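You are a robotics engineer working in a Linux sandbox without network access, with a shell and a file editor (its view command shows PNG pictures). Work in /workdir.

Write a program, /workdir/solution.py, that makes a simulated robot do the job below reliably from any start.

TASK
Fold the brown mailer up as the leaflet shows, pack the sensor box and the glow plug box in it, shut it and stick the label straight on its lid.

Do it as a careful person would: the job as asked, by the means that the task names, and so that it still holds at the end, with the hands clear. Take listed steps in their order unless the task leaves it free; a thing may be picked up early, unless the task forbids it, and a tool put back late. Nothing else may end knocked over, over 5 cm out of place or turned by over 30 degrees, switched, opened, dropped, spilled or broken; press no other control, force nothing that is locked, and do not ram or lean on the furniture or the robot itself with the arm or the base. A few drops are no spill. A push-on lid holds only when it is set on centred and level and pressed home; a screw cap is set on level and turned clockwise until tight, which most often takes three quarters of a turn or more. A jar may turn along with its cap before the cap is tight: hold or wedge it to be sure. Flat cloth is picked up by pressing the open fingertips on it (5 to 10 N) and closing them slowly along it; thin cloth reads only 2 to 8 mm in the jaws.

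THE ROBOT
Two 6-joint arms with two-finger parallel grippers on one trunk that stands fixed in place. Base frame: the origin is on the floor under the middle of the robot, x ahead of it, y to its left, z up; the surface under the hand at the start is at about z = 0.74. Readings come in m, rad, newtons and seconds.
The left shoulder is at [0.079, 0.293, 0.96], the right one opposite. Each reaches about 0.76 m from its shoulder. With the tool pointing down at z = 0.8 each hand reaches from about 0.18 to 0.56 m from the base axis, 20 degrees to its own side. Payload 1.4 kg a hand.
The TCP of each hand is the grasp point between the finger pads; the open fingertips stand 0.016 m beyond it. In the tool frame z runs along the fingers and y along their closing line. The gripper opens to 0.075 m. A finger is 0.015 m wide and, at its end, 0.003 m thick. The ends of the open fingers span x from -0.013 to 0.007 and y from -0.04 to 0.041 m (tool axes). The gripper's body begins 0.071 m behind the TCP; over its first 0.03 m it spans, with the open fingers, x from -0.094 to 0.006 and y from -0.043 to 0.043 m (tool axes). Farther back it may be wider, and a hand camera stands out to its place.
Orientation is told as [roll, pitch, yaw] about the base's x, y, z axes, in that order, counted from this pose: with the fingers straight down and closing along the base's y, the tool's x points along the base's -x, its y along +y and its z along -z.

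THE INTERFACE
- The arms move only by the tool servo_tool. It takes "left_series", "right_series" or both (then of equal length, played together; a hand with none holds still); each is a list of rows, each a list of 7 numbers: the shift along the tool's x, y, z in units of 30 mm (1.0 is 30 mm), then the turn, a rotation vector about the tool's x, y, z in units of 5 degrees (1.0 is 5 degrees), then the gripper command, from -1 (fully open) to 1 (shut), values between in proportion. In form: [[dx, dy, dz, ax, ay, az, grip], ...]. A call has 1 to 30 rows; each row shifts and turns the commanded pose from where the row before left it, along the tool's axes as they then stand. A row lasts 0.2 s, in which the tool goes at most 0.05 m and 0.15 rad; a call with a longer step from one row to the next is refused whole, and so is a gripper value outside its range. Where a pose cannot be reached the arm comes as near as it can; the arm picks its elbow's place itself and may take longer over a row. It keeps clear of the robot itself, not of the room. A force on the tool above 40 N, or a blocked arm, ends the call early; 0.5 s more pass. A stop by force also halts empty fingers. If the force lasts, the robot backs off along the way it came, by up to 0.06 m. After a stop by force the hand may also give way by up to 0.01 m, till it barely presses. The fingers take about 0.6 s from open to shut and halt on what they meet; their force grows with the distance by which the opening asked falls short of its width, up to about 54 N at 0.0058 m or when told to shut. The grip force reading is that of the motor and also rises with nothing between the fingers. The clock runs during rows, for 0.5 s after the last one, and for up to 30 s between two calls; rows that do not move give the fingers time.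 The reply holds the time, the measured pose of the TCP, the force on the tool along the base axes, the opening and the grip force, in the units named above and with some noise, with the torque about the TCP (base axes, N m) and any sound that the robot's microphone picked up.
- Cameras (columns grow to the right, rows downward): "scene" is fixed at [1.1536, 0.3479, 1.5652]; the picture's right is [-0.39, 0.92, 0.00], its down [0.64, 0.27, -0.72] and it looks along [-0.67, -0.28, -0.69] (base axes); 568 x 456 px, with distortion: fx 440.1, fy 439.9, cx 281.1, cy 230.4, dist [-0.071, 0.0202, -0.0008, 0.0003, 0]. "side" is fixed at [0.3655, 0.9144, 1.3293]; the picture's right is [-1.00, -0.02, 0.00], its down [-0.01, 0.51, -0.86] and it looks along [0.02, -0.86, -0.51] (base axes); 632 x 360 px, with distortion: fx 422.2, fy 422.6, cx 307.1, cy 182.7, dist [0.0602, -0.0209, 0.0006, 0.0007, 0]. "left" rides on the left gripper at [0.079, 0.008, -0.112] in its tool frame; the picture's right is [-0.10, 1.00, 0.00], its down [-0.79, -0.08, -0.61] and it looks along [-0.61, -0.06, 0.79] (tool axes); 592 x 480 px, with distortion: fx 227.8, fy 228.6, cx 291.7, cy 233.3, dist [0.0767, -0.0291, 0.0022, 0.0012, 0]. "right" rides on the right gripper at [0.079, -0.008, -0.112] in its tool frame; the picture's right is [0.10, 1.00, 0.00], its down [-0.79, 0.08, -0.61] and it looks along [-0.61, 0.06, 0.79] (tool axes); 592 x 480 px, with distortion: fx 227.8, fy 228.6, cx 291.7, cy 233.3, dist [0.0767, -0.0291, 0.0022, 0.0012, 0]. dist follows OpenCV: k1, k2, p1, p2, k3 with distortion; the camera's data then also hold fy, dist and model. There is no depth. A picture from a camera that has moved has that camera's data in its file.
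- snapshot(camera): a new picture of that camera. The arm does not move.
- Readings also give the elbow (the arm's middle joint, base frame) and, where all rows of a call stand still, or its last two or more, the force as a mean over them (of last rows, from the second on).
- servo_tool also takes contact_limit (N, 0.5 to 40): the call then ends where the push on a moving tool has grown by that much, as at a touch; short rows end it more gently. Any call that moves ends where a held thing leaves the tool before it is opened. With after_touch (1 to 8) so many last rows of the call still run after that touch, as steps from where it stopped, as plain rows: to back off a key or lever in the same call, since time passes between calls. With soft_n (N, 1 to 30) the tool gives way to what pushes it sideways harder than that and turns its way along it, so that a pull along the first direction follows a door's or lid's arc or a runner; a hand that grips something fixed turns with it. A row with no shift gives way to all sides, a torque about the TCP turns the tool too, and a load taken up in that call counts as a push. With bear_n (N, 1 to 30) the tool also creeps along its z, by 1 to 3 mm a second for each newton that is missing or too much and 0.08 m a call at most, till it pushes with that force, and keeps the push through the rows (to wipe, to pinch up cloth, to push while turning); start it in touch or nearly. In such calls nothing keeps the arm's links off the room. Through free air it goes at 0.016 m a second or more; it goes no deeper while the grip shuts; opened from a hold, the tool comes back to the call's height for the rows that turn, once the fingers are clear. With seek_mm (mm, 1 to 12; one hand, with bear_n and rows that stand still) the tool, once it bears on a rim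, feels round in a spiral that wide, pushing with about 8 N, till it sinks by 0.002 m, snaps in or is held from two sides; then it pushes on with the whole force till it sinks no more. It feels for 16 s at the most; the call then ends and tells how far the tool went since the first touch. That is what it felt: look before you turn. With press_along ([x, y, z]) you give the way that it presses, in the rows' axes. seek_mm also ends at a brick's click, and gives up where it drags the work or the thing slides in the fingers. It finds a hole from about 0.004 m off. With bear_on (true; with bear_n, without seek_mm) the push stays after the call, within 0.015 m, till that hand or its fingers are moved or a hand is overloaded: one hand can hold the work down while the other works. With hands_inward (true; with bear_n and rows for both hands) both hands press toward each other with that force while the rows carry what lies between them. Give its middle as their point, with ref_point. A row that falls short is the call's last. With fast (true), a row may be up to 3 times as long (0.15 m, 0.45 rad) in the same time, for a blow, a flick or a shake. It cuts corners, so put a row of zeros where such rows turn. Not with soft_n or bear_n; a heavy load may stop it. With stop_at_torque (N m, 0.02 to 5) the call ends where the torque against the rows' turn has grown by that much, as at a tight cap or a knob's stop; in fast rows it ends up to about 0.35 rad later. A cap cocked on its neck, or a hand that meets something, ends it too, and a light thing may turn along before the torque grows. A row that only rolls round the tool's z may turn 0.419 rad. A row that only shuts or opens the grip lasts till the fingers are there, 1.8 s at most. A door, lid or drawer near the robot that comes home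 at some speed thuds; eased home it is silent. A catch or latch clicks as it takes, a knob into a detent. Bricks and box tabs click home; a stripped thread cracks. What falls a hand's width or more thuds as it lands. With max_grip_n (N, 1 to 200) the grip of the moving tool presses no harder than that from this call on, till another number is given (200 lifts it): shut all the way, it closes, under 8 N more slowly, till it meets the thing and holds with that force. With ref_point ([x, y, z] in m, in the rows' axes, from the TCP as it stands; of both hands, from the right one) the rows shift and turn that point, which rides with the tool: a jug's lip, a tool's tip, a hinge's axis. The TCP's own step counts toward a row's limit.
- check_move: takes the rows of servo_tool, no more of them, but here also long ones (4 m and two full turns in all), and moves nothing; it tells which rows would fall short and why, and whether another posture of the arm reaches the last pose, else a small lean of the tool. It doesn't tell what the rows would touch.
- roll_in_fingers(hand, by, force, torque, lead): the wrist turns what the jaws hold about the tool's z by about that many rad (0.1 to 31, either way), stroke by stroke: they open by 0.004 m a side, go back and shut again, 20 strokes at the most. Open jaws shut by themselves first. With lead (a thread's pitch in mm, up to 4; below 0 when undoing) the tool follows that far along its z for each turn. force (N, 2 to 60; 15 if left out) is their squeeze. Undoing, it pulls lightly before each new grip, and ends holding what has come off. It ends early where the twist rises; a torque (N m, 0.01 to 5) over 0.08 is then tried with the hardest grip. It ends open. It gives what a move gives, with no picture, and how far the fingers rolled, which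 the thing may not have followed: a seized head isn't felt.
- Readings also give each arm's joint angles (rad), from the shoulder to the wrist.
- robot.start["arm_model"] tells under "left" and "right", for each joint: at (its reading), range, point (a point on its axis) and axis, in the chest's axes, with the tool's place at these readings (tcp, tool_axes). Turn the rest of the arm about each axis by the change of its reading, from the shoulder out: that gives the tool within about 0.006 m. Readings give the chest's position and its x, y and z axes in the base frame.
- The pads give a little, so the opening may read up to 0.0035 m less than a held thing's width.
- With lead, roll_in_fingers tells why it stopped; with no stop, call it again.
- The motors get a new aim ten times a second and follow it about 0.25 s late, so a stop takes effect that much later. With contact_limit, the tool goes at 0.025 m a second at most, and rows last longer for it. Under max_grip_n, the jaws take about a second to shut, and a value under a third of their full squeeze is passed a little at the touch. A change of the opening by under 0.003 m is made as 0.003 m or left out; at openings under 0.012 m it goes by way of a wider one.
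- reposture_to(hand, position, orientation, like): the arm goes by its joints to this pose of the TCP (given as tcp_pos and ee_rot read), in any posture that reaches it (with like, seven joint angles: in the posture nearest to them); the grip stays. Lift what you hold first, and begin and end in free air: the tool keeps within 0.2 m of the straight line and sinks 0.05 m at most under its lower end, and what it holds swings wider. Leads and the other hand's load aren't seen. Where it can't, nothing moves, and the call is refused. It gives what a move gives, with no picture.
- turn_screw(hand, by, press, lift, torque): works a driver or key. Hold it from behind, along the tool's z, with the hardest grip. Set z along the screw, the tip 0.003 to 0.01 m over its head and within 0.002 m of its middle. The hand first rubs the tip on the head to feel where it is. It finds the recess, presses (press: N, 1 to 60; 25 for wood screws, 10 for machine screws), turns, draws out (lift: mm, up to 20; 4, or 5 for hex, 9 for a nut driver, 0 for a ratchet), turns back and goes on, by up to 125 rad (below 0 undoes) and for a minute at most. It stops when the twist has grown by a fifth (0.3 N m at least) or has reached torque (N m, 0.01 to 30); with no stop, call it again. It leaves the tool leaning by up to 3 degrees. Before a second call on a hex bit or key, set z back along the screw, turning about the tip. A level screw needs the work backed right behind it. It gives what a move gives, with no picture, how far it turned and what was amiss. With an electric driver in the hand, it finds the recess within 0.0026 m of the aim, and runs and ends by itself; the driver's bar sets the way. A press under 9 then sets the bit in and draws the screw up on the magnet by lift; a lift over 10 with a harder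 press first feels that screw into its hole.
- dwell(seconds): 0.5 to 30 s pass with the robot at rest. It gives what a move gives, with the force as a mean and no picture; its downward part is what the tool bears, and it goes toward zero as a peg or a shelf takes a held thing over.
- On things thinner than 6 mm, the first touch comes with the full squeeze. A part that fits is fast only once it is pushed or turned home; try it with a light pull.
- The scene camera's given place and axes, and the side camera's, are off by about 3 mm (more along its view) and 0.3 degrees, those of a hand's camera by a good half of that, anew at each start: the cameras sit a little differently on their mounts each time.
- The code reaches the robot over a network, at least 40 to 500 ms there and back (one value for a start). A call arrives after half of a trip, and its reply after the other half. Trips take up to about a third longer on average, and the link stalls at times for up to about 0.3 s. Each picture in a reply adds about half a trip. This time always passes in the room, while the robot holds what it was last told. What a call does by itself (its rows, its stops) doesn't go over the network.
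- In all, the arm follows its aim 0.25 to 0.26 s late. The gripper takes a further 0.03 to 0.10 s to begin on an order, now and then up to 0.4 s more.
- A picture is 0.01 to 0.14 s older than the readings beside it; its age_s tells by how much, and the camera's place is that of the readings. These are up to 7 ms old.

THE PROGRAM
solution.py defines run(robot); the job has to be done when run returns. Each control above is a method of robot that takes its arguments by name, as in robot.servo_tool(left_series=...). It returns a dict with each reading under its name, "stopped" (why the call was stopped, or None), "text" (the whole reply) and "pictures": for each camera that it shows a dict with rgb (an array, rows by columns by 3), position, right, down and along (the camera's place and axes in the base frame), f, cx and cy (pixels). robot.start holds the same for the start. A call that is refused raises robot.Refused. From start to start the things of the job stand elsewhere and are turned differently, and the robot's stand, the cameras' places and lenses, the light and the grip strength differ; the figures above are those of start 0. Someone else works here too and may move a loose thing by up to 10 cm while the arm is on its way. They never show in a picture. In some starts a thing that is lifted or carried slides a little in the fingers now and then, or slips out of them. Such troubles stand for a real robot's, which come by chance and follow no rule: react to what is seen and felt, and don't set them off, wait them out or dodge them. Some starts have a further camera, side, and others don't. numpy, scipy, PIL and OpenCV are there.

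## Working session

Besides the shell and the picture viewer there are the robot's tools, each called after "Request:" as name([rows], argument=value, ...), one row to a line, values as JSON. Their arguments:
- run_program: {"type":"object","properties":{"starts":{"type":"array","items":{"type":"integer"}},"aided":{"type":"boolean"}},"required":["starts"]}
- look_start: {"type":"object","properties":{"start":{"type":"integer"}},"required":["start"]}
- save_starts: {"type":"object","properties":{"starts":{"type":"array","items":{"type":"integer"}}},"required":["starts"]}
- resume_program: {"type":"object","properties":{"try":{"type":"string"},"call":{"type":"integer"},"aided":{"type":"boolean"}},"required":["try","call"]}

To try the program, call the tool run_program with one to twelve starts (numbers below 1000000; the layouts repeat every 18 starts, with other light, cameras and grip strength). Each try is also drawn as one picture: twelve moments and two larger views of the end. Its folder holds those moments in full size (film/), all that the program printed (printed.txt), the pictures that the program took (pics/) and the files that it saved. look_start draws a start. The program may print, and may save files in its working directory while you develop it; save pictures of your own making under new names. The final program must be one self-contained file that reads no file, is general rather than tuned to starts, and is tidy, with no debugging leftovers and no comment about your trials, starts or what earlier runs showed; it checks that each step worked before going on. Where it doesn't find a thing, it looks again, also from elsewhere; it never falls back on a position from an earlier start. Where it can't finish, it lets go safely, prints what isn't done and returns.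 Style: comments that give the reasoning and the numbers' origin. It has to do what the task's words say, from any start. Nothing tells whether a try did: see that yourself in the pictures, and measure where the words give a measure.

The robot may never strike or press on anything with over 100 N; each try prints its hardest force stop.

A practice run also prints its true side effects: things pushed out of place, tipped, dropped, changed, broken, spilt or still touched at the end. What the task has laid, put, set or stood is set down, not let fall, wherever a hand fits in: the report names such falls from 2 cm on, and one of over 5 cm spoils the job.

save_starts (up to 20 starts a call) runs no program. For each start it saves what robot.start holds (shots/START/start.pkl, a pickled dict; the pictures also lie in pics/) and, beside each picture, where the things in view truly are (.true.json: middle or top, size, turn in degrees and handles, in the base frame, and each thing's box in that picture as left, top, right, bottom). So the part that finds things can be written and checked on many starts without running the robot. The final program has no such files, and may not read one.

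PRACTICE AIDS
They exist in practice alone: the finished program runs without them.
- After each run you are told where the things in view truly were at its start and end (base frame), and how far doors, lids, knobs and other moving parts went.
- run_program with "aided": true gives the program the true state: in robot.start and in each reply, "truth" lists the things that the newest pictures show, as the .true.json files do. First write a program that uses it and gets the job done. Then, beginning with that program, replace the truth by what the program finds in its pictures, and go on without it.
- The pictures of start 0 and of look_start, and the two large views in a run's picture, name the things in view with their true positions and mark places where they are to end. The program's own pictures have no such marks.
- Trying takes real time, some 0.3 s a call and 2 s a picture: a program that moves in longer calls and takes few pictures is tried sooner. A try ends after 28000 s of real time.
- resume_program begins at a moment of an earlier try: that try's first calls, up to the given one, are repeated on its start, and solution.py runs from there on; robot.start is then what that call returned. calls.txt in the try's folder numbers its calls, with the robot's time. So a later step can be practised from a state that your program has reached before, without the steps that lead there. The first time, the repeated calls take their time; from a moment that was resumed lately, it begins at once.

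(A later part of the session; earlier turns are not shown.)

```bash
cd /workdir && cat src/25_shape.py src/30_mailer.py src/50_rig.py
```

```text
# ------------------------------------------------------------------ the robot's shape

def _hand_balls():
    """Balls (x, y, z, radius in mm, from the fingertips) that fill a hand with its fingers shut.

    The outline was measured in pictures that one hand took of the other.
    """
    balls = [(2, 0, -5, 5), (-1, 0, -17, 9), (-1, 0, -33, 12), (-20, 0, -33, 10), (-38, 0, -50, 11)]
    balls += [(x, y, -55, 13) for x in (-1, -20) for y in (-7, 7)]                       # fingers
    balls += [(x, y, -83, 17) for x in (-80, -55, -28, -3) for y in (-31, -10, 10, 31)]  # slide plate
    balls += [(x, y, -66, 10) for x in (-86, -65) for y in (-14, 14)] + [(-82, 0, -110, 17)]
    balls += [(-44, 0, z, 31) for z in (-120, -145, -170)]                               # wrist
    balls += [(x, 0, -137, 7) for x in (0, 20, 40, 60)] + [(86, 0, -136, 19)]            # camera on its stalk
    return np.array(balls, float) / 1000


HAND_BALLS = _hand_balls()
FINGER_BALLS = 9


def block(frame, low, high):
    """An obstacle: a box between two corners in a frame."""
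    return inverse(frame), np.array(low, float), np.array(high, float)


BEAM = block(np.eye(4), [-0.08, -0.435, 0.807], [0.163, 0.435, 0.857])     # the trunk's cross beam


def arm_balls(chain, q, width):
    """Centres and radii of balls that fill an arm from the elbow on, at true joint angles q."""
    T, points, axes = chain.links(q)
    fingers, spread = HAND_BALLS[:FINGER_BALLS], np.array([0, width / 2, 0, 0])
    hand = np.vstack([fingers + spread, fingers - spread, HAND_BALLS[FINGER_BALLS:]])
    hub = T[..., :3, :3] @ chain.hub + T[..., :3, 3]
    elbow, wrist, out = points[..., 2, :], points[..., 3, :], unit(points[..., 4, :] - hub)
    arm = [elbow + t * (wrist - elbow) for t in np.linspace(0, 1, 9)]
    arm += [hub + out * d for d in (0, 0.03, 0.055)] + [(hub + wrist) / 2]
    centres = hand[:, :3] @ np.swapaxes(T[..., :3, :3], -1, -2) + T[..., None, :3, 3]
    return np.concatenate([centres, np.stack(arm, -2)], -2), np.r_[hand[:, 3], [0.034] * len(arm)]


def apart(a, b):
    """The gap between two sets of balls."""
    distance = np.linalg.norm(a[0][..., :, None, :] - b[0][..., None, :, :], axis=-1)
    return (distance - a[1][:, None] - b[1]).min((-1, -2))


def clearance(balls, blocks):
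    """The gap between a set of balls and the nearest of some obstacles."""
    least = np.ones(balls[0].shape[:-2])
    for back, low, high in blocks:
        centres = apply(back, balls[0])
        outside = np.maximum(low - centres, centres - high)
        distance = np.linalg.norm(np.maximum(outside, 0), axis=-1) + np.minimum(outside.max(-1), 0)
        least = np.minimum(least, (distance - balls[1]).min(-1))
    return least


# ------------------------------------------------------------------ the mailer's shape
# Measured on rectified pictures of the flat blank, in mm. The mailer's frame has its origin under
# the middle of the floor panel, x along the front wall to the right and y toward the lid.

CARD = 0.0028                      # thickness
SIDE_X, TOP_X, INNER_X, END_X = 93.4, 160.2, 167.1, 231.5   # creases and end of a side wall
EAR_X, EAR_END, WING_X = 90.0, 139.5, 82.0
WALL_Y, LID_Y, TUCK_Y, TUCK_END, FRONT_END = 54.0, 121.0, 225.2, 286.0, 120.3


def _panels():
    """name: (parent, point on the crease, crease axis, outline)."""
    def whole(half):
        return half + [(-x, y) for x, y in half[::-1]]

    corner = [(57 + 20 * np.cos(a), 265.8 + 20 * np.sin(a)) for a in rad([0, 22, 45, 68, 90])]
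    ear = [(EAR_X, 58), (EAR_END, 59), (EAR_END, 102), (116, 117), (EAR_X, 118)]
    panels = {
        "floor": (None, (0, 0), X, whole([(SIDE_X, -WALL_Y), (SIDE_X, WALL_Y)])),
        "front": ("floor", (0, -WALL_Y), -X,
                  whole([(0.1, -109.5), (8, -112.5), (11, -FRONT_END), (EAR_X, -FRONT_END), (EAR_X, -WALL_Y)])),
        "back": ("floor", (0, WALL_Y), X, whole([(EAR_X, WALL_Y), (EAR_X, LID_Y)])),
        "lid": ("back", (0, LID_Y), X, whole([(WING_X, LID_Y), (WING_X, TUCK_Y)])),
        "tuck": ("lid", (0, TUCK_Y), X, whole([(77, TUCK_Y)] + corner)),
    }
    sided = {
        "front ear": ("front", EAR_X, [(x, -y) for x, y in ear]),
        "back ear": ("back", EAR_X, ear),
        "wing": ("lid", WING_X, [(WING_X, 123.5), (95, 125.5), (105, 131), (120, 143.6), (EAR_END, 167.5),
                                 (EAR_END, 198), (WING_X, 219.3)]),
        "outer": ("floor", SIDE_X, [(SIDE_X, -55.2), (TOP_X, -55.2), (TOP_X, 55.2), (SIDE_X, 55.2)]),
        "top": ("outer", TOP_X, [(TOP_X, -51.5), (INNER_X, -51.3), (INNER_X, 51.3), (TOP_X, 51.5)]),
        "inner": ("top", INNER_X, [(INNER_X, -51.3), (END_X, -48), (END_X, 48), (INNER_X, 51.3)]),
    }
    for side, s in (("left", -1), ("right", 1)):
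        for name, (parent, x, outline) in sided.items():
            parent = parent if parent in panels else f"{side} {parent}"
            panels[f"{side} {name}"] = (parent, (s * x, 0), -s * Y, [(s * a, b) for a, b in outline])
    return {name: (parent, mm(*point, CARD * 500), axis, np.array(outline) / 1000)
            for name, (parent, point, axis, outline) in panels.items()}


PANELS = _panels()
NAMES = list(PANELS)
CREASES = NAMES[1:]
SIDE = {"left": -1, "right": 1}    # sign of x in the mailer's frame


def _rim(step=0.006):
    """Points along every panel's outline: panel number, place and outward normal, all unfolded."""
    owner, place, normal = [], [], []
    for k, name in enumerate(NAMES):
        outline = PANELS[name][3]
        way = np.sign(cv2.contourArea(outline.astype(np.float32), oriented=True))
        for a, b in zip(outline, np.roll(outline, -1, 0)):
            n = int(round(np.linalg.norm(b - a) / step))
            for t in (np.arange(n) + 0.5) / max(n, 1):
                owner.append(k)
                place.append([*(a + t * (b - a)), CARD / 2])
                normal.append(way * unit([b[1] - a[1], a[0] - b[0], 0]))
    return np.array(owner), np.array(place), np.array(normal)


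RIM_OWNER, RIM_PLACE, RIM_NORMAL = _rim()


def panel_poses(state):
    """Where each panel's unfolded coordinates lie. state: x, y, yaw, then the creases' angles."""
    poses = {"floor": pose([state[0], state[1], TABLE], turn(Z * state[2]))}
    for name, angle in zip(CREASES, state[3:]):
        parent, point, axis, _ = PANELS[name]
        poses[name] = poses[parent] @ about(point, axis * angle)
    return poses


def panel_blocks(state, names=NAMES):
    poses = panel_poses(state)
    return [block(poses[name], [*PANELS[name][3].min(0), 0], [*PANELS[name][3].max(0), CARD]) for name in names]


def fine_outline(name, step=0.02):
    """A panel's outline with enough points to bend with a lens's distortion."""
    outline = PANELS[name][3]
    return np.vstack([np.linspace(a, b, int(np.linalg.norm(b - a) / step) + 1, endpoint=False)
                      for a, b in zip(outline, np.roll(outline, -1, 0))])


OUTLINES = {name: fine_outline(name) for name in NAMES}


# ------------------------------------------------------------------ moving the arms

FULL_OPENING = 0.075
ROWS_PER_CALL, ROW_TIME = 30, 0.2
# Ways round things, shortest first: how far the hand rises, draws back toward its shoulder and steps aside.
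DETOURS = sorted(((rise, back, aside) for rise in (0, 0.04, 0.1, 0.18, 0.25) for back in (0, 0.05, 0.11)
                  for aside in (0, 0.06, 0.14)), key=lambda way: np.dot(way, [1, 1.2, 1.4]))
# Friction keeps each joint this far behind its aim (rad), so the aim is led by as much.
LAG = np.array([0.003, 0.012, 0.010, 0.006, 0.006, 0.006])
# N m per rad between a joint and its aim, from pressing on the table and reading the force.
STIFFNESS = np.array([80.0, 80.0, 80.0, 10.0, 10.0, 10.0])
# Rad per N m between a motor and its link: pressed on the table, the tips read 3 to 8 mm too low.
FLEX = np.array([0.0005, 0.0007, 0.0005, 0.008, 0.010, 0.010])


def tool(point, to_camera, lean=0.0, toward=None):
    """A fingertip pose. Upright, the fingers point down and the camera stands out along to_camera;
    from there the wrist is leant by `lean` degrees toward the level direction `toward`."""
    x = unit([to_camera[0], to_camera[1], 0])
    R = np.array([x, np.cross(-Z, x), -Z]).T
    if lean:
        R = turn(rad(lean) * np.cross(Z, unit(x if toward is None else toward))) @ R
    return pose(point, R)


class Aim:
    """A waypoint: the fingertips' pose, the opening (None keeps it), and the force and torque
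    that they are to put on the work there."""

    def __init__(self, at, width=None, force=(0, 0, 0), torque=(0, 0, 0)):
        self.at, self.width, self.push = at, width, np.r_[force, torque].astype(float)

    def within(self, frame):
        R = frame[:3, :3]
        return Aim(frame @ self.at, self.width, R @ self.push[:3], R @ self.push[3:])

    def moved(self, d):
        return Aim(shifted(self.at, d), self.width)

    def pushing(self, force):
        return Aim(self.at, self.width, force)


class Arm:
    """What is known of one arm's command; the rows of servo_tool are steps from the last one."""

    def __init__(self, chain, joints):
        self.chain, self.width = chain, FULL_OPENING
        self.restart(joints)

    def restart(self, joints):
        self.q = joints.copy()              # where the joints are meant to be
        self.push = np.zeros(6)
        self.lead = np.zeros(6)             # against friction
        self.late = False
        self.aim = self.chain.tip(joints)   # the pose that the robot has been given

    @property
    def knot(self):
        return np.r_[self.q, self.push, self.width]

    def wound(self, knot):
        """The joint aims that make the soft joints deliver a knot's force."""
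        return knot[:6] + self.chain.jacobian(knot[:6]).T @ knot[6:12] * (1 / STIFFNESS + FLEX)

    def bend(self):
        """How much farther the motors have turned than the links, under the present force."""
        return self.chain.jacobian(self.q).T @ self.push * FLEX

    def row(self, knot):
        """The row that leads to a knot of a path: six joint positions, force, torque and opening."""
        self.lead = np.clip(self.lead + 2 * (knot[:6] - self.q), -LAG, LAG)
        self.q, self.push, self.width = knot[:6], knot[6:12], knot[12]
        aim = self.chain.tip(np.clip(self.wound(knot) + self.lead, *(self.chain.range + [0.004, -0.004]).T))
        # A row may not be longer than 0.05 m and 0.15 rad; what is left over goes into the next.
        length = max(np.divide(gap(self.aim @ inverse(TIP), aim @ inverse(TIP)), [0.045, 0.14]))
        self.late = length > 1
        aim = between(self.aim, aim, 1 / length) if self.late else aim
        step = TIP @ inverse(self.aim) @ aim @ inverse(TIP)
        self.aim = aim
        grip = np.clip(1 - 2 * self.width / FULL_OPENING, -1, 1)
        return [*(step[:3, 3] / 0.03).tolist(), *(deg(turn_of(step[:3, :3])) / 5).tolist(), float(grip)]


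class Rig:
    """The robot, moved in true base-frame poses of the fingertips."""

    def __init__(self, robot):
        self.robot, self.reading = robot, robot.start
        chest = np.array(self.reading["chest position"])
        self.chains = {hand: Chain(self.reading["arm_model"][hand], chest) for hand in HANDS}
        self.arms = {hand: Arm(self.chains[hand], self.joints(hand)) for hand in HANDS}
        self.tracker = Tracker(self.chains)
        self.fixed_cameras = [c for c in ("scene", "side") if c in robot.start["pictures"]]

    def joints(self, hand):
        return np.array(self.reading[hand + "_joint angles"])[JOINTS]

    def width(self, hand):
        return self.reading[hand + "_gripper_width"]

    def force(self, hand):
        return np.array(self.reading[hand + "_contact_force"])

    def tip(self, hand):
        """Where the fingertips are."""
        return self.chains[hand].tip(self.joints(hand) - self.arms[hand].bend(), self.tracker[hand])

    def goal(self, hand):
        """Where they were last sent."""
        return self.chains[hand].tip(self.arms[hand].q, self.tracker[hand])

    def behind(self, hand):
        return (self.goal(hand) - self.tip(hand))[:3, 3]

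    def view(self, camera, picture=None):
        picture = picture or self.robot.snapshot(camera=camera)["pictures"][camera]
        view = View(camera, picture, {hand: self.joints(hand) for hand in HANDS})
        self.tracker.place(view)
        return view

    def plan(self, hand, aims, speed):
        """Knots, a row apart, along straight lines through the aims."""
        arm, error = self.arms[hand], self.tracker[hand]
        knot, last, path = arm.knot, self.goal(hand), []
        for aim in aims:
            start, end = knot[6:], np.r_[aim.push, knot[12] if aim.width is None else aim.width]
            change = end - start
            distance, angle = gap(last, aim.at)
            distance = max(distance, np.linalg.norm(change[:3]) / 700)   # the arm gives about 700 N/m
            angle += 0.02 * np.linalg.norm(change[:3])                   # and the wrist up to 0.02 rad/N
            rows = max(distance / (speed * ROW_TIME), angle / min(0.11, speed * ROW_TIME * 8), abs(change[6]) / 0.025)
            rows = max(1, int(np.ceil(rows - 1e-6)))
            for i in range(1, rows + 1):
                q = arm.chain.solve(between(last, aim.at, i / rows), error)
                if arm.chain.margin(q) < 0:
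                    raise Failed(f"the {hand} hand cannot reach where it has to go")
                knot = np.r_[q, start + change * i / rows]
                path.append(knot)
            last = aim.at
        return path

    def balls(self, hand, q=None, width=None):
        """Balls that fill an arm where it is meant to be, or at other joint readings."""
        arm, error = self.arms[hand], self.tracker[hand]
        q = (arm.q if q is None else q) + arm.chain.offsets(arm.q, error)
        centres, radii = arm_balls(arm.chain, q, arm.width if width is None else width)
        return apply(arm.chain.foot(error), centres), radii

    def check_room(self, paths):
        balls = {hand: self.balls(hand, paths[hand][:, :6], paths[hand][:, 12].max()) if hand in paths
                 else self.balls(hand) for hand in HANDS}
        # The robot itself judges the poses that it is given, which lie up to 9 cm beyond a pressing hand.
        given = [arm_balls(self.chains[hand], np.array([self.arms[hand].wound(knot) for knot in path]), path[:, 12].max())
                 for hand, path in paths.items()]
        if apart(*balls.values()).min() < 0.006 or min(clearance(b, [BEAM]).min() for b in [*balls.values(), *given]) < 0.002:
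            raise Failed("the arm would touch the robot")

    def play(self, paths, **options):
        """Runs joint paths of one or both arms together; the shorter one is stretched."""
        count = max(len(path) for path in paths.values())
        for hand, path in paths.items():
            knots = np.vstack([self.arms[hand].knot, path])
            at = np.linspace(0, len(path), count + 1)[1:]
            paths[hand] = np.array([np.interp(at, np.arange(len(knots)), column) for column in knots.T]).T
        self.check_room(paths)
        rows = {hand: [self.arms[hand].row(knot) for knot in path] for hand, path in paths.items()}
        while any(self.arms[hand].late for hand in paths):
            count += 1
            for hand, path in paths.items():
                rows[hand].append(self.arms[hand].row(path[-1]))
        for first in range(0, count, ROWS_PER_CALL):
            series = {hand + "_series": rows[hand][first:first + ROWS_PER_CALL] for hand in paths}
            self.reading = self.robot.servo_tool(**series, **options)
            short = [hand for hand in paths if any(key.startswith(hand + " hand out of reach") for key in self.reading)]
            if self.reading["stopped"] or short:
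                # The robot has dropped the old command and goes on from where the arm stands.
                holds = {hand: [self.arms[hand].knot] for hand in HANDS if hand not in paths and self.arms[hand].push.any()}
                for hand in HANDS if self.reading["stopped"] else paths:
                    self.arms[hand].restart(self.joints(hand))
                if holds and self.reading["stopped"]:
                    self.play({hand: path * 3 for hand, path in holds.items()})
                return False
        return True

    def move(self, hand, aims, speed=0.15, **options):
        return self.move_both({hand: aims}, speed, **options)

    def move_both(self, ways, speed=0.15, **options):
        return self.play({hand: self.plan(hand, aims, speed) for hand, aims in ways.items()}, **options)

    def grip(self, hand, width, **options):
        self.play({hand: [np.r_[self.arms[hand].knot[:12], width]]}, **options)

    def correction(self, hand, axes):
        """The change of force, along the given axes, that would bring the fingertips to their goal."""
        J = self.chains[hand].jacobian(self.arms[hand].q)[:3]
        give = axes @ (J * (1 / STIFFNESS + FLEX)) @ J.T @ axes.T
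        return np.linalg.solve(give, axes @ self.behind(hand)) @ axes

    def drive(self, hand, aims, step=0.014, axes=(X, Y, Z), limit=16.0, tolerance=0.003, tries=3, **options):
        """Follows a path against a load; tells whether the hand got to its end. The arm gives
        3 to 7 mm a newton, so after each short step the force is raised by what it fell behind."""
        arm, axes = self.arms[hand], np.array(axes)
        stops, last, width = [], self.goal(hand), arm.width
        for aim in aims:
            n = max(1, int(np.ceil(np.dot(gap(last, aim.at), [1, 0.05]) / step - 0.3)))
            new = width if aim.width is None else aim.width
            stops += [Aim(between(last, aim.at, t), width + t * (new - width)) for t in np.arange(1, n + 1) / n]
            last, width = aim.at, new
        for i, stop in enumerate(stops + (stops[-1:] or [Aim(last)]) * tries):
            if i >= len(stops) and np.linalg.norm(axes @ self.behind(hand)) < tolerance:
                return True
            force = arm.push[:3] + 0.9 * self.correction(hand, axes)
            if not self.move(hand, [stop.pushing(force * min(1, limit / (np.linalg.norm(force) + 1e-9)))], 0.1, **options):
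                return False
        return np.linalg.norm(axes @ self.behind(hand)) < 2 * tolerance

    def travel(self, hand, aim, obstacles, room=0.015):
        """Goes through free air, joint by joint, by the first of some detours that keeps clear."""
        arm, chain, error = self.arms[hand], self.chains[hand], self.tracker[hand]
        width = arm.width if aim.width is None else aim.width
        ends = self.goal(hand), aim.at
        last = chain.solve(aim.at, error)
        if chain.margin(last) < 0:
            raise Failed(f"the {hand} hand cannot reach where it has to go")
        other, best = self.balls(OTHER[hand]), (-room, None)
        for rise, back, aside in DETOURS:
            level = max(T[2, 3] for T in ends) + rise
            stops = [chain.solve(shifted(T, Z * (level - T[2, 3]) - SIDE[hand] * aside * Y
                                         + back * unit((chain.point[0] - T[:3, 3]) * [1, 1, 0])), error)
                     for T in ends if rise or back or aside]
            stops = [arm.q] + [np.clip(q, *(chain.range + [0.05, -0.05]).T) for q in stops if not np.isnan(q).any()] + [last]
            q = np.vstack([np.linspace(a, b, self._rows(chain, a, b) + 1)[1:] for a, b in zip(stops, stops[1:])])
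            balls = self.balls(hand, np.vstack([arm.q, q]), max(width, arm.width))
            to_robot = np.minimum(clearance(balls, [BEAM]), apart(balls, other) - 0.012)
            if to_robot[1:].min() < 0.003:
                continue
            # Near its ends a way may be as tight as the ends themselves are.
            gaps = np.minimum(clearance(balls, obstacles), to_robot)
            slack = 0.002 * np.arange(len(gaps)) - 0.004
            allowed = np.minimum(room, np.minimum(gaps[0] + slack, gaps[-1] + slack[::-1]))
            best = max(best, ((gaps - allowed).min(), q), key=lambda pair: pair[0])
            if best[0] >= 0:
                break
        q = best[1]
        if q is None:
            raise Blocked(f"the {hand} hand finds no free way")
        return self.play({hand: np.c_[q, np.zeros((len(q), 6)), np.linspace(arm.width, width, len(q) + 1)[1:]]})

    @staticmethod
    def _rows(chain, a, b):
        """Rows for a move between two joint positions, at 0.2 m and 0.6 rad a second at most."""
        poses = chain.tip(np.linspace(a, b, 7))
        return 1 + int(6 * max(max(np.divide(gap(A, B), [0.04, 0.12])) for A, B in zip(poses, poses[1:])))
```

```bash
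cd /workdir && cat src/60_job.py
```

```text
# ------------------------------------------------------------------ folding
# All paths are written in mm for the mailer's right side and mirrored for its left.

TABLE_TOP = block(np.eye(4), [-1, -1, 0], [2, 1, TABLE])
HOLD_N, DRAG_N = 25.0, 12.0


def at(side, point, camera, lean=0, toward=0, width=0.0):
    """An aim in the mailer's frame; camera and toward are headings in degrees from its x."""
    flip = np.array([SIDE[side], 1, 1])
    return Aim(tool(flip * point / 1000, flip * heading(rad(camera)), lean, flip * heading(rad(toward))), width / 1000)


def on_panel(name, point, **angles):
    """Where a point of the flat blank (mm) lies in the mailer's frame, with creases at these angles."""
    point = np.array(point, float)
    while name != "floor":
        parent, hinge, axis, _ = PANELS[name]
        point = apply(about(hinge * 1000, axis * rad(angles.get(name.split()[-1], 0))), point)
        name = parent
    return point


def backed(aim, distance):
    """The aim drawn back along the fingers."""
    return aim.moved(-distance * aim.at[:3, 2])


# Where a flat flap is taken by its edge: middle of its crease, way out, length, camera's heading, lean toward it.
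EDGES = {"front": ((40, -WALL_Y), -Y, FRONT_END - WALL_Y, 0, 0),
         "tuck": ((35, TUCK_Y), Y, TUCK_END - TUCK_Y, 0, 0),
         "inner": ((INNER_X, -3), X, END_X - INNER_X, -90, 26)}


def stroke_aim(side, flap, tilt, width=75.0):
    """Open jaws astride a flat flap, tilted about the fingertip that stands behind its crease."""
    crease, out, length, camera, lean = EDGES[flap]
    pivot = np.r_[crease, CARD * 1000] - out * 0.65 * (75 - length)
    flip = np.array([SIDE[side], 1, 1])
    upright = at(side, pivot + out * width / 2 + 7 * np.sin(rad(lean)) * Z, camera, lean, camera).at
    return Aim(about(flip * pivot / 1000, rad(tilt) * np.cross(flip * out, Z)) @ upright, width / 1000), flip * pivot / 1000


def front_aim(side, angle, r, off=2.5):
    return at(side, on_panel("front", (30, -WALL_Y - r, -off), front=angle), 185, np.interp(angle, [20, 120, 165], [48, 66, 60]), -82)


def back_aim(side, angle, lid, x, y, off=3, camera=-44, lean=49, toward=48):
    return at(side, on_panel("tuck", (x, y, -off), back=angle, lid=lid, tuck=8 * (y > TUCK_Y)), camera, lean, toward)


def front_grasp(side, wall, x=-44, lean=32, width=None):
    """Jaws across the front wall, 22 mm below its rim, the wrist leaning away from the given side."""
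    aim = at(side, (x, -WALL_Y, 46), 180, lean, 180)
    return Aim(about(mm(0, -WALL_Y, 1.4), X * rad(90 - wall)) @ aim.at, width and width / 1000)


def ear_aim(side, wall, angle, lean, off=4, height=16):
    way = {"front": [(-125, 50, -35), (-105, 50, -15), (-100, 50, -15), (-95, 56, -25), (-85, 57, -12)],
           "back": [(-50, 55, 35), (-80, 55, 0), (-90, 55, -10), (-120, 50, -30), (-135, 52, -45)]}[wall]
    point = on_panel(f"right {wall} ear", (130, (WALL_Y + height) * (1 if wall == "back" else -1), -off), ear=angle, **{wall: lean})
    return at(side, point, *(np.interp(angle, [-35, 0, 45, 90, 140], column) for column in np.transpose(way)))


def roll_aim(side, x, z, lean, width, back=20, y=-10):
    """Jaws across a side wall, with the inner fingertip at x, z."""
    aim = at(side, (x, y, z), -90, np.hypot(lean, back), deg(np.arctan2(-back, lean)), width)
    across = aim.at[:3, 1]
    return aim.moved(across * np.sign(across[0]) * SIDE[side] * width / 2000)


# The way of the inner fingertip over a side wall: x, z, lean outward, opening, lean to the front, y.
ROLL_START = (245, 5, 50, 0, 10, -15)
ROLL = [(210, 5, 50, 0, 10, -20), (182, 22, 50, 0, 12, -20), (160, 55, 46, 0, 18, -15), (130, 85, 42, 10, 25, -10),
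        (100, 95, 40, 50, 30, -5), (75, 98, 38, 60, 34, 0), (52, 90, 34, 62, 36, 0), (46, 70, 22, 58, 34, 0),
        (52, 52, 12, 52, 33, 3), (60, 40, 6, 42, 32, 5), (72, 32, 0, 30, 32, 5)]


def side_grasp(side, z, width=None):
    """Jaws across a side wall, the wrist leaning to the front to keep clear of the lid."""
    aim = at(side, (90, 5 - (z - 30) * np.tan(rad(32)), z), -90, 32, -90)
    return Aim(aim.at, width and width / 1000)


def ridge_aim(side):
    return at(side, (88, 0, 70), 0, 8, 0, 36)


def frames_at(places):
    """The mailer's frames for rows of x, y, yaw."""
    frames = np.tile(np.eye(4), (len(places), 1, 1))
    frames[:, :3, :3] = Rotation.from_rotvec(places[:, 2:] * Z).as_matrix()
    frames[:, :3, 3] = np.c_[places[:, :2], np.full(len(places), TABLE)]
    return frames


def side_needs(side):
    """The hardest poses in making one side wall."""
    aims = [stroke_aim(side, "inner", tilt)[0] for tilt in (0, 40)]
    for wall in ("front", "back"):
        first = ear_aim(side, wall, -13, 85, 18, 26)
        aims += [backed(first, 0.04), first, ear_aim(side, wall, 146, 88), backed(ear_aim(side, wall, 68, 88), 0.04)]
    aims += [roll_aim(side, *ROLL_START)] + [roll_aim(side, *p) for p in ROLL[1::2]]
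    return [(side, aim) for aim in aims + [backed(side_grasp(side, 18), 0.085), ridge_aim(side).moved(0.04 * Z)]]


class Job(Rig):
    def __init__(self, robot):
        super().__init__(robot)
        self.things = {}

    def trace(self, *a, **k):
        pass

    def placed(self, aims):
        return [aim.within(self.tracker.frame) for aim in aims]

    def obstacles(self):
        return panel_blocks(self.tracker["mailer"]) + list(self.things.values()) + [TABLE_TOP]

    def go(self, hand, aim):
        self.reach(hand, aim.within(self.tracker.frame))

    def reach(self, hand, aim):
        """Travels to an aim in the base frame; an idle other hand makes way if it has to."""
        try:
            self.travel(hand, aim, self.obstacles())
        except Blocked:
            if self.arms[OTHER[hand]].push.any():
                raise
            self.park(OTHER[hand])
            self.travel(hand, aim, self.obstacles())

    def park(self, hand):
        self.travel(hand, Aim(tool([0.30, -0.33 * SIDE[hand], 0.95], -X)), self.obstacles())

    def arrive(self, hand, aim):
        """Moves there and takes out what friction leaves; returns the force that this takes."""
        self.move(hand, self.placed([aim]))
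        self.drive(hand, [], limit=4, tolerance=0.0015, tries=2)
        return self.arms[hand].push[:3]

    def hold(self, hand, aim, force=HOLD_N, way=0.06 * Z):
        """Pins the mailer down with the fingertips."""
        self.go(hand, aim.moved(way))
        trim = self.arrive(hand, aim.moved(0.008 * Z)) * [1, 1, 0]
        self.press(hand, aim, trim, force)

    def press(self, hand, aim, trim, force):
        """Down by position first: force alone would bend the soft wrist and slide the tips."""
        down, = self.placed([aim])
        self.move(hand, [down.moved(-0.006 * Z).pushing(trim), down.pushing(-force * Z)], 0.06)

    def let_go(self, hand, *way):
        here = Aim(self.goal(hand))
        self.move(hand, [here, here.moved(0.01 * Z)] + [here.moved(self.tracker.frame[:3, :3] @ step) for step in way], 0.12)

    def ease(self, hand, aims, slack):
        """Goes back with a springy flap: the force is gone by the aim numbered slack."""
        force = self.arms[hand].push[:3]
        self.move(hand, [aim.pushing(force * max(0, 1 - (i + 1) / slack)) for i, aim in enumerate(aims)], 0.12)

    def choose_place(self, needs, yaws, avoid=None):
        """The x, y, yaw that leaves the arms and the mailer most room for these (hand, aim) pairs."""
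        state = self.tracker["mailer"]
        places = np.stack(np.meshgrid(np.arange(0.34, 0.5, 0.01), np.arange(-0.16, 0.21, 0.02), rad(yaws)), -1).reshape(-1, 3)
        things = list(self.things.values()) if avoid is None else avoid
        poses = panel_poses(np.r_[0, 0, 0, state[3:]])
        rim = np.array([apply(poses[NAMES[k]], p) for k, p in zip(RIM_OWNER[::3], RIM_PLACE[::3])]) - TABLE * Z
        frames = frames_at(places)
        score = np.minimum(1, clearance((rim @ frames[:, :3, :3].transpose(0, 2, 1) + frames[:, None, :3, 3], 0), things) / 0.03)
        for hand, aim in needs:
            keep = np.flatnonzero(score > 0)
            q = self.chains[hand].angles(frames[keep] @ aim.at)
            balls = arm_balls(self.chains[hand], np.nan_to_num(q), aim.width or 0)
            score[keep] = np.min([score[keep], self.chains[hand].margin(q) / 0.4, clearance(balls, [BEAM]) / 0.035,
                                  clearance(balls, things) / 0.03], 0)
        way = np.linalg.norm(places[:, :2] - state[:2], axis=1) + 0.1 * np.abs(wrap(places[:, 2] - state[2]))
        best = np.argmax(np.where(score > 0, score - 0.5 * way, -1))
        if score[best] <= 0:
            raise Failed("there is no room to work on the mailer")
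        self.room = score[best]
        return places[best]

    def drag(self, place):
        """Slides the mailer to x, y, yaw under a fingertip of each hand."""
        state = self.tracker["mailer"].copy()
        change = np.r_[place[:2] - state[:2], wrap(place[2] - state[2])]
        frames = np.array([pose([*p[:2], TABLE], turn(Z * p[2])) for p in state[:3] + np.linspace(0, 1, 7)[:, None] * change])
        poses = panel_poses(state)
        flat = [name for name in NAMES if poses[name][2, 2] > 0.999]
        standing = panel_blocks(state, [name for name in NAMES if name not in flat])
        spots = [np.r_[np.mean([PANELS[name][3].min(0), PANELS[name][3].max(0)], 0) + [dx, 0], CARD]
                 for name in flat if "top" not in name for dx in ((0,) if " " in name else (-0.055, 0, 0.055))]
        options = {hand: [] for hand in HANDS}
        for hand in HANDS:
            chain = self.chains[hand]
            for spot in spots:
                point = apply(frames[3], spot)
                home = (chain.point[0] - point) * [1, 1, 0]
                for camera, lean, toward in [(camera, *way) for camera in (0, 60, -60)
                                             for way in ((0, home), (25, home), (25, -SIDE[hand] * Y))]:
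                    path = frames @ inverse(frames[3]) @ tool(point, turn(Z * rad(camera)) @ home, lean, toward)
                    q = chain.angles(path)
                    if chain.margin(q).min() > 0.15:
                        balls = arm_balls(chain, q, 0)
                        room = min(clearance(balls, [BEAM, *self.things.values()]).min(), clearance((balls[0][0], balls[1]), standing))
                        options[hand].append((min(chain.margin(q).min() / 0.4, room / 0.025), path, balls))
        best = (0.4, None)
        for left in options["left"]:
            for right in options["right"]:
                score = min(left[0], right[0], gap(left[1][0], right[1][0])[0] / 0.15)
                if score > best[0]:
                    score = min(score, apart(left[2], right[2]).min() / 0.05)
                    best = max(best, (score, (left[1], right[1])), key=lambda option: option[0])
        if best[1] is None:
            raise Failed("the hands cannot slide the mailer where it is needed")
        paths = dict(zip(HANDS, best[1]))
        for hand in HANDS:
            self.reach(hand, Aim(shifted(paths[hand][0], 0.04 * Z), 0))
        self.move_both({hand: [Aim(shifted(path[0], 0.008 * Z)), Aim(path[0], force=-DRAG_N * Z)] for hand, path in paths.items()}, 0.08)
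        # The table's friction, about 0.4 of the push, is made up for ahead of time.
        self.move_both({hand: [Aim(B, force=DRAG_N * (0.4 * unit((B - A)[:3, 3]) - Z)) for A, B in zip(path, path[1:])]
                        for hand, path in paths.items()}, 0.08)
        for _ in range(3):
            if max(np.linalg.norm(self.behind(hand)[:2]) for hand in HANDS) > 0.008:
                self.move_both({hand: [Aim(path[-1], force=self.arms[hand].push[:3] + 0.7 * self.correction(hand, np.array([X, Y])))]
                                for hand, path in paths.items()})
        self.trace("dragged")
        ends = {hand: Aim(pose(self.tip(hand)[:3, 3], self.goal(hand)[:3, :3])) for hand in HANDS}
        self.move_both({hand: [end.pushing(-DRAG_N * Z), end, end.moved(0.05 * Z)] for hand, end in ends.items()}, 0.1)
        self.tracker.expect_place(place, 0.015, rad(6))

    def bring(self, place):
        for _ in range(6):
            now = self.tracker["mailer"][:3]
            change = np.r_[place[:2] - now[:2], wrap(place[2] - now[2])]
            if np.linalg.norm(change[:2]) < 0.012 and abs(change[2]) < rad(4):
                return
            self.drag(now + change / max(1, abs(change[2]) / rad(65)))
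            self.look()

    def stroke(self, hand, flap, tilt=40):
        """Lifts a flat flap's edge off the table."""
        def pressing(angle, width, newtons):
            aim, pivot = stroke_aim(hand, flap, angle, width)
            force = -newtons * (Z + np.array([SIDE[hand], 1, 1]) * EDGES[flap][1] * (0.04 + angle / 400))
            return Aim(aim.at, aim.width, force, np.cross(pivot - aim.at[:3, 3], force))

        flat, _ = stroke_aim(hand, flap, -2)
        self.go(hand, flat.moved(0.04 * Z))
        trim = self.arrive(hand, flat.moved(0.008 * Z)) * [1, 1, 0]
        self.press(hand, flat, trim, 22)
        self.trace("down", 90)
        # The jaws shut no farther than the flap is long, or the hind finger would slide onto it.
        length = EDGES[flap][2]
        self.grip(hand, (length + 1) / 1000, max_grip_n=9)
        width = 1000 * self.width(hand)
        self.trace("gripped")
        aims = [pressing(a, width, 25) for a in np.linspace(-2, tilt, 8)]
        for i, aim in enumerate(aims):
            aim.width = (length - 4) / 1000 if i > 1 else None
        self.move(hand, self.placed(aims[1:]), 0.06)
        self.trace("stroked", 90)
        self.move(hand, self.placed([pressing(tilt, 75, 10)]), max_grip_n=200)
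        self.move(hand, self.placed([stroke_aim(hand, flap, a)[0].moved(z * Z) for a, z in ((tilt, 0.008), (tilt / 2, 0.04))]), 0.1)
        self.trace("free", 90)

    def raise_back(self, side):
        self.hold(OTHER[side], at(side, *self.BACK_HOLDER))
        first = back_aim(side, 0, 0, 80, 290, 3)
        self.go(side, first.moved(0.05 * Z))
        self.arrive(side, first)
        self.trace("at corner", 120)
        for part in ([(0, 0, 65, 274, 3)], [(4, 3, 64, 272), (10, 8, 66, 262)], [(18, 12, 68, 212)], [(30, 14, 68, 210), (45, 17, 68, 203)], [(55, 16, 66, 180, 3, -55, 52, 56), (70, 12, 64, 152, 3, -70, 52, 65)],
                     [(90, 3, 60, 126, 3, -75, 46, 68)], [(115, 0, 50, 112, 3, -70, 38, 70)], [(140, 0, 45, 108, 3, -60, 32, 70)],
                     [(158, 0, 45, 105, 3, -60, 30, 70)]):
            self.drive(side, self.placed([back_aim(side, *p) for p in part]), tries=0 if part[0][0] < 150 else 2, limit=10)
            self.trace("back", 120)
        self.robot.dwell(seconds=28)
        self.trace("peak", 120)
        out = [back_aim(side, a, 0, 50, 108, 3, -70, lean, 70) for a, lean in ((140, 32), (115, 38), (95, 46), (78, 50))]
        self.ease(side, self.placed(out + [backed(out[-1], 0.04)]), 3)
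        self.let_go(OTHER[side], mm(0, -40, 40))
        self.trace("free", 120)

    def raise_front(self, side):
        self.park(side)
        self.hold(OTHER[side], at(side, (0, 22, 2.8), 180, 8, -175), way=mm(0, -35, 30))
        wall = self.tracker.angle("front")
        first = front_aim(side, 0, 80).moved(0.005 * Z)
        self.go(side, first.moved(0.05 * Z))
        self.arrive(side, first)
        self.trace("at edge", 80)
        for part in ([(wall - 6, 60)], [(25, 56), (45, 52)], [(70, 50), (90, 50)], [(115, 50), (140, 48)], [(156, 46)]):
            self.drive(side, self.placed([front_aim(side, *p) for p in part]), tries=0 if part[-1][0] < 150 else 2, limit=10)
            self.trace("front", 80)
        self.robot.dwell(seconds=28)
        self.trace("peak", 80)
        self.ease(side, self.placed([front_aim(side, a, 46) for a in (140, 115, 95, 78)] + [backed(front_aim(side, 78, 46), 0.03)]), 3)
        self.let_go(OTHER[side], mm(0, -25, 30), mm(0, -50, 85))
        self.trace("free", 80)

    def carry(self, place, hand="left"):
        """Takes the mailer by its front wall and sets it down at x, y, yaw."""
        wall = self.tracker.angle("front")
        grasp = at(hand, on_panel("front", (45, -FRONT_END + 20, 1.4), front=wall), 0, 90 - wall, -90, 30)
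        self.park(OTHER[hand])
        self.go(hand, backed(grasp, 0.05))
        self.arrive(hand, backed(grasp, 0.025))
        self.arrive(hand, grasp)
        self.grip(hand, 0)
        self.trace("gripped", 60)
        grasp = Aim(grasp.at)
        state = self.tracker["mailer"][:3].copy()
        change = np.r_[place[:2] - state[:2], wrap(place[2] - state[2])]
        frames = [pose([*p[:2], TABLE], turn(Z * p[2])) for p in state + np.linspace(0, 1, 7)[:, None] * change]
        self.move(hand, [grasp.moved(0.012 * Z).within(frame) for frame in frames], 0.06)
        self.trace("carried", 60)
        self.tracker.expect_place(place, 0.004, rad(2))
        self.arrive(hand, grasp)
        self.grip(hand, 0.03)
        self.move(hand, self.placed([backed(grasp, 0.05)]))

    def hold_front(self, side):
        """The other hand takes the front wall, holds it upright and presses the mailer down with it."""
        hand = OTHER[side]
        grasp = front_grasp(side, self.tracker.angle("front"), width=30)
        self.go(hand, backed(grasp, 0.05))
        self.arrive(hand, backed(grasp, 0.028))
        self.arrive(hand, grasp)
        self.grip(hand, 0)
        upright, = self.placed([front_grasp(side, 89)])
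        self.move(hand, [upright, upright.pushing(-HOLD_N * Z)], 0.06)
        self.tracker.expect("front", 90, 3)

    def release(self, hand):
        here = Aim(self.goal(hand))
        self.move(hand, [here], 0.1)
        self.grip(hand, 0.034)
        self.move(hand, [backed(here, 0.06)])

    BACK_HOLDER = ((0, -32, 2.8), -15, 49, -110)

    def fold_ear(self, side, wall):
        lean, now = self.tracker.angle(wall), self.tracker.angle(f"{side} {wall} ear")
        first = ear_aim(side, wall, now, lean, 18, 26)
        self.go(side, backed(first, 0.04))
        self.arrive(side, first)
        self.trace("at ear", 100)
        # Beyond 90 degrees the push bends the wall outward, so the finger slides down the ear meanwhile.
        for part in ((now, 10, 50), (75, 100), (125, 146)):
            self.drive(side, self.placed([ear_aim(side, wall, a, min(90, lean + 6 * (a > 0)), 4, np.interp(a, [70, 130], [26, 12]))
                                          for a in part]), limit=8, tries=2 * (part[-1] == 146))
            self.trace("ear", 100)
        self.robot.dwell(seconds=8)
        out = [ear_aim(side, wall, a, lean, 4, 14) for a in (120, 95, 68)]
        self.ease(side, self.placed(out + [backed(out[-1], 0.04)]), 3)
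        self.trace("free", 100)

    def right_wall(self, side, wall):
        """Pulls a wall upright by its ear."""
        way = 1 if wall == "back" else -1
        lean = self.tracker.angle(wall)
        point = on_panel(f"right {wall} ear", (122, way * 96, 1.4), ear=90, **{wall: lean})
        grasp = at(side, point, -90, 30, -90, 30)
        upright = Aim(about(mm(0, way * WALL_Y, 1.4), way * X * rad(96 - lean)) @ grasp.at)
        self.go(side, backed(grasp, 0.045))
        self.arrive(side, grasp)
        self.grip(side, 0)
        self.drive(side, self.placed([upright]), limit=5, tries=1)
        self.trace("righted", 0)
        here = Aim(self.goal(side), 0.03)
        self.move(side, [here, backed(here, 0.045)])

    def roll_wall(self, side):
        first = roll_aim(side, *ROLL_START)
        self.go(side, first.moved(0.04 * Z))
        self.arrive(side, first)
        self.drive(side, self.placed([roll_aim(side, *p) for p in ROLL]), tries=0)
        self.trace("rolled", 0)

    def seat_tabs(self, side):
        """The tabs ride on the floor and lift the wall's top; sliding down in a light pinch draws them into their slots."""
        high, middle, low = self.placed([side_grasp(side, 38).moved(-z * Z) for z in (0, 0.008, 0.022)])
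        for width in (0.0095, 0.009, 0.010, 0.0085, 0.0095, 0.008):
            self.move(side, [Aim(high.at, 0.02)], 0.06)
            self.move(side, [Aim(middle.at, width)], 0.04)
            squeeze = self.reading[side + "_finger_force"]
            self.trace(f"pinched {squeeze}", 0)
            if squeeze < 18:
                self.move(side, [low.pushing(-(4 + 1.3 * squeeze) * Z)], 0.04)
                self.trace("slid", 0)
                self.move(side, [middle.moved(-0.008 * Z)])
            self.grip(side, 0.032)
            self.grip(side, 0.017)
            self.trace(f"test {self.reading[side + '_finger_force']}")
            if self.reading[side + "_finger_force"] < 3:
                break
        self.grip(side, 0.032)
        self.move(side, [backed(middle, 0.07)])
        self.trace("free", 0)

    def press_ridge(self, side):
        self.hold(side, ridge_aim(side), 22, 0.03 * Z)
        self.trace("ridge", 0)
        self.let_go(side, 0.04 * Z)

    def hold_side(self, hand, place=None):
        """Takes a finished side wall, moves the mailer to x, y, yaw if that is given, and presses it down."""
        grasp = side_grasp(hand, 42, width=34)
        self.go(hand, backed(grasp, 0.06))
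        self.arrive(hand, backed(grasp, 0.04))
        self.arrive(hand, grasp)
        self.grip(hand, 0)
        grasp = Aim(grasp.at)
        if place is not None:
            state = self.tracker["mailer"][:3].copy()
            change = np.r_[place[:2] - state[:2], wrap(place[2] - state[2])]
            frames = [pose([*p[:2], TABLE], turn(Z * p[2])) for p in state + np.linspace(0, 1, 7)[:, None] * change]
            self.move(hand, [grasp.moved(0.008 * Z).within(frame) for frame in frames], 0.06)
            self.tracker.expect_place(place, 0.004, rad(2))
            self.arrive(hand, grasp)
        self.move(hand, self.placed([grasp.pushing(-HOLD_N * Z)]), 0.06)
```

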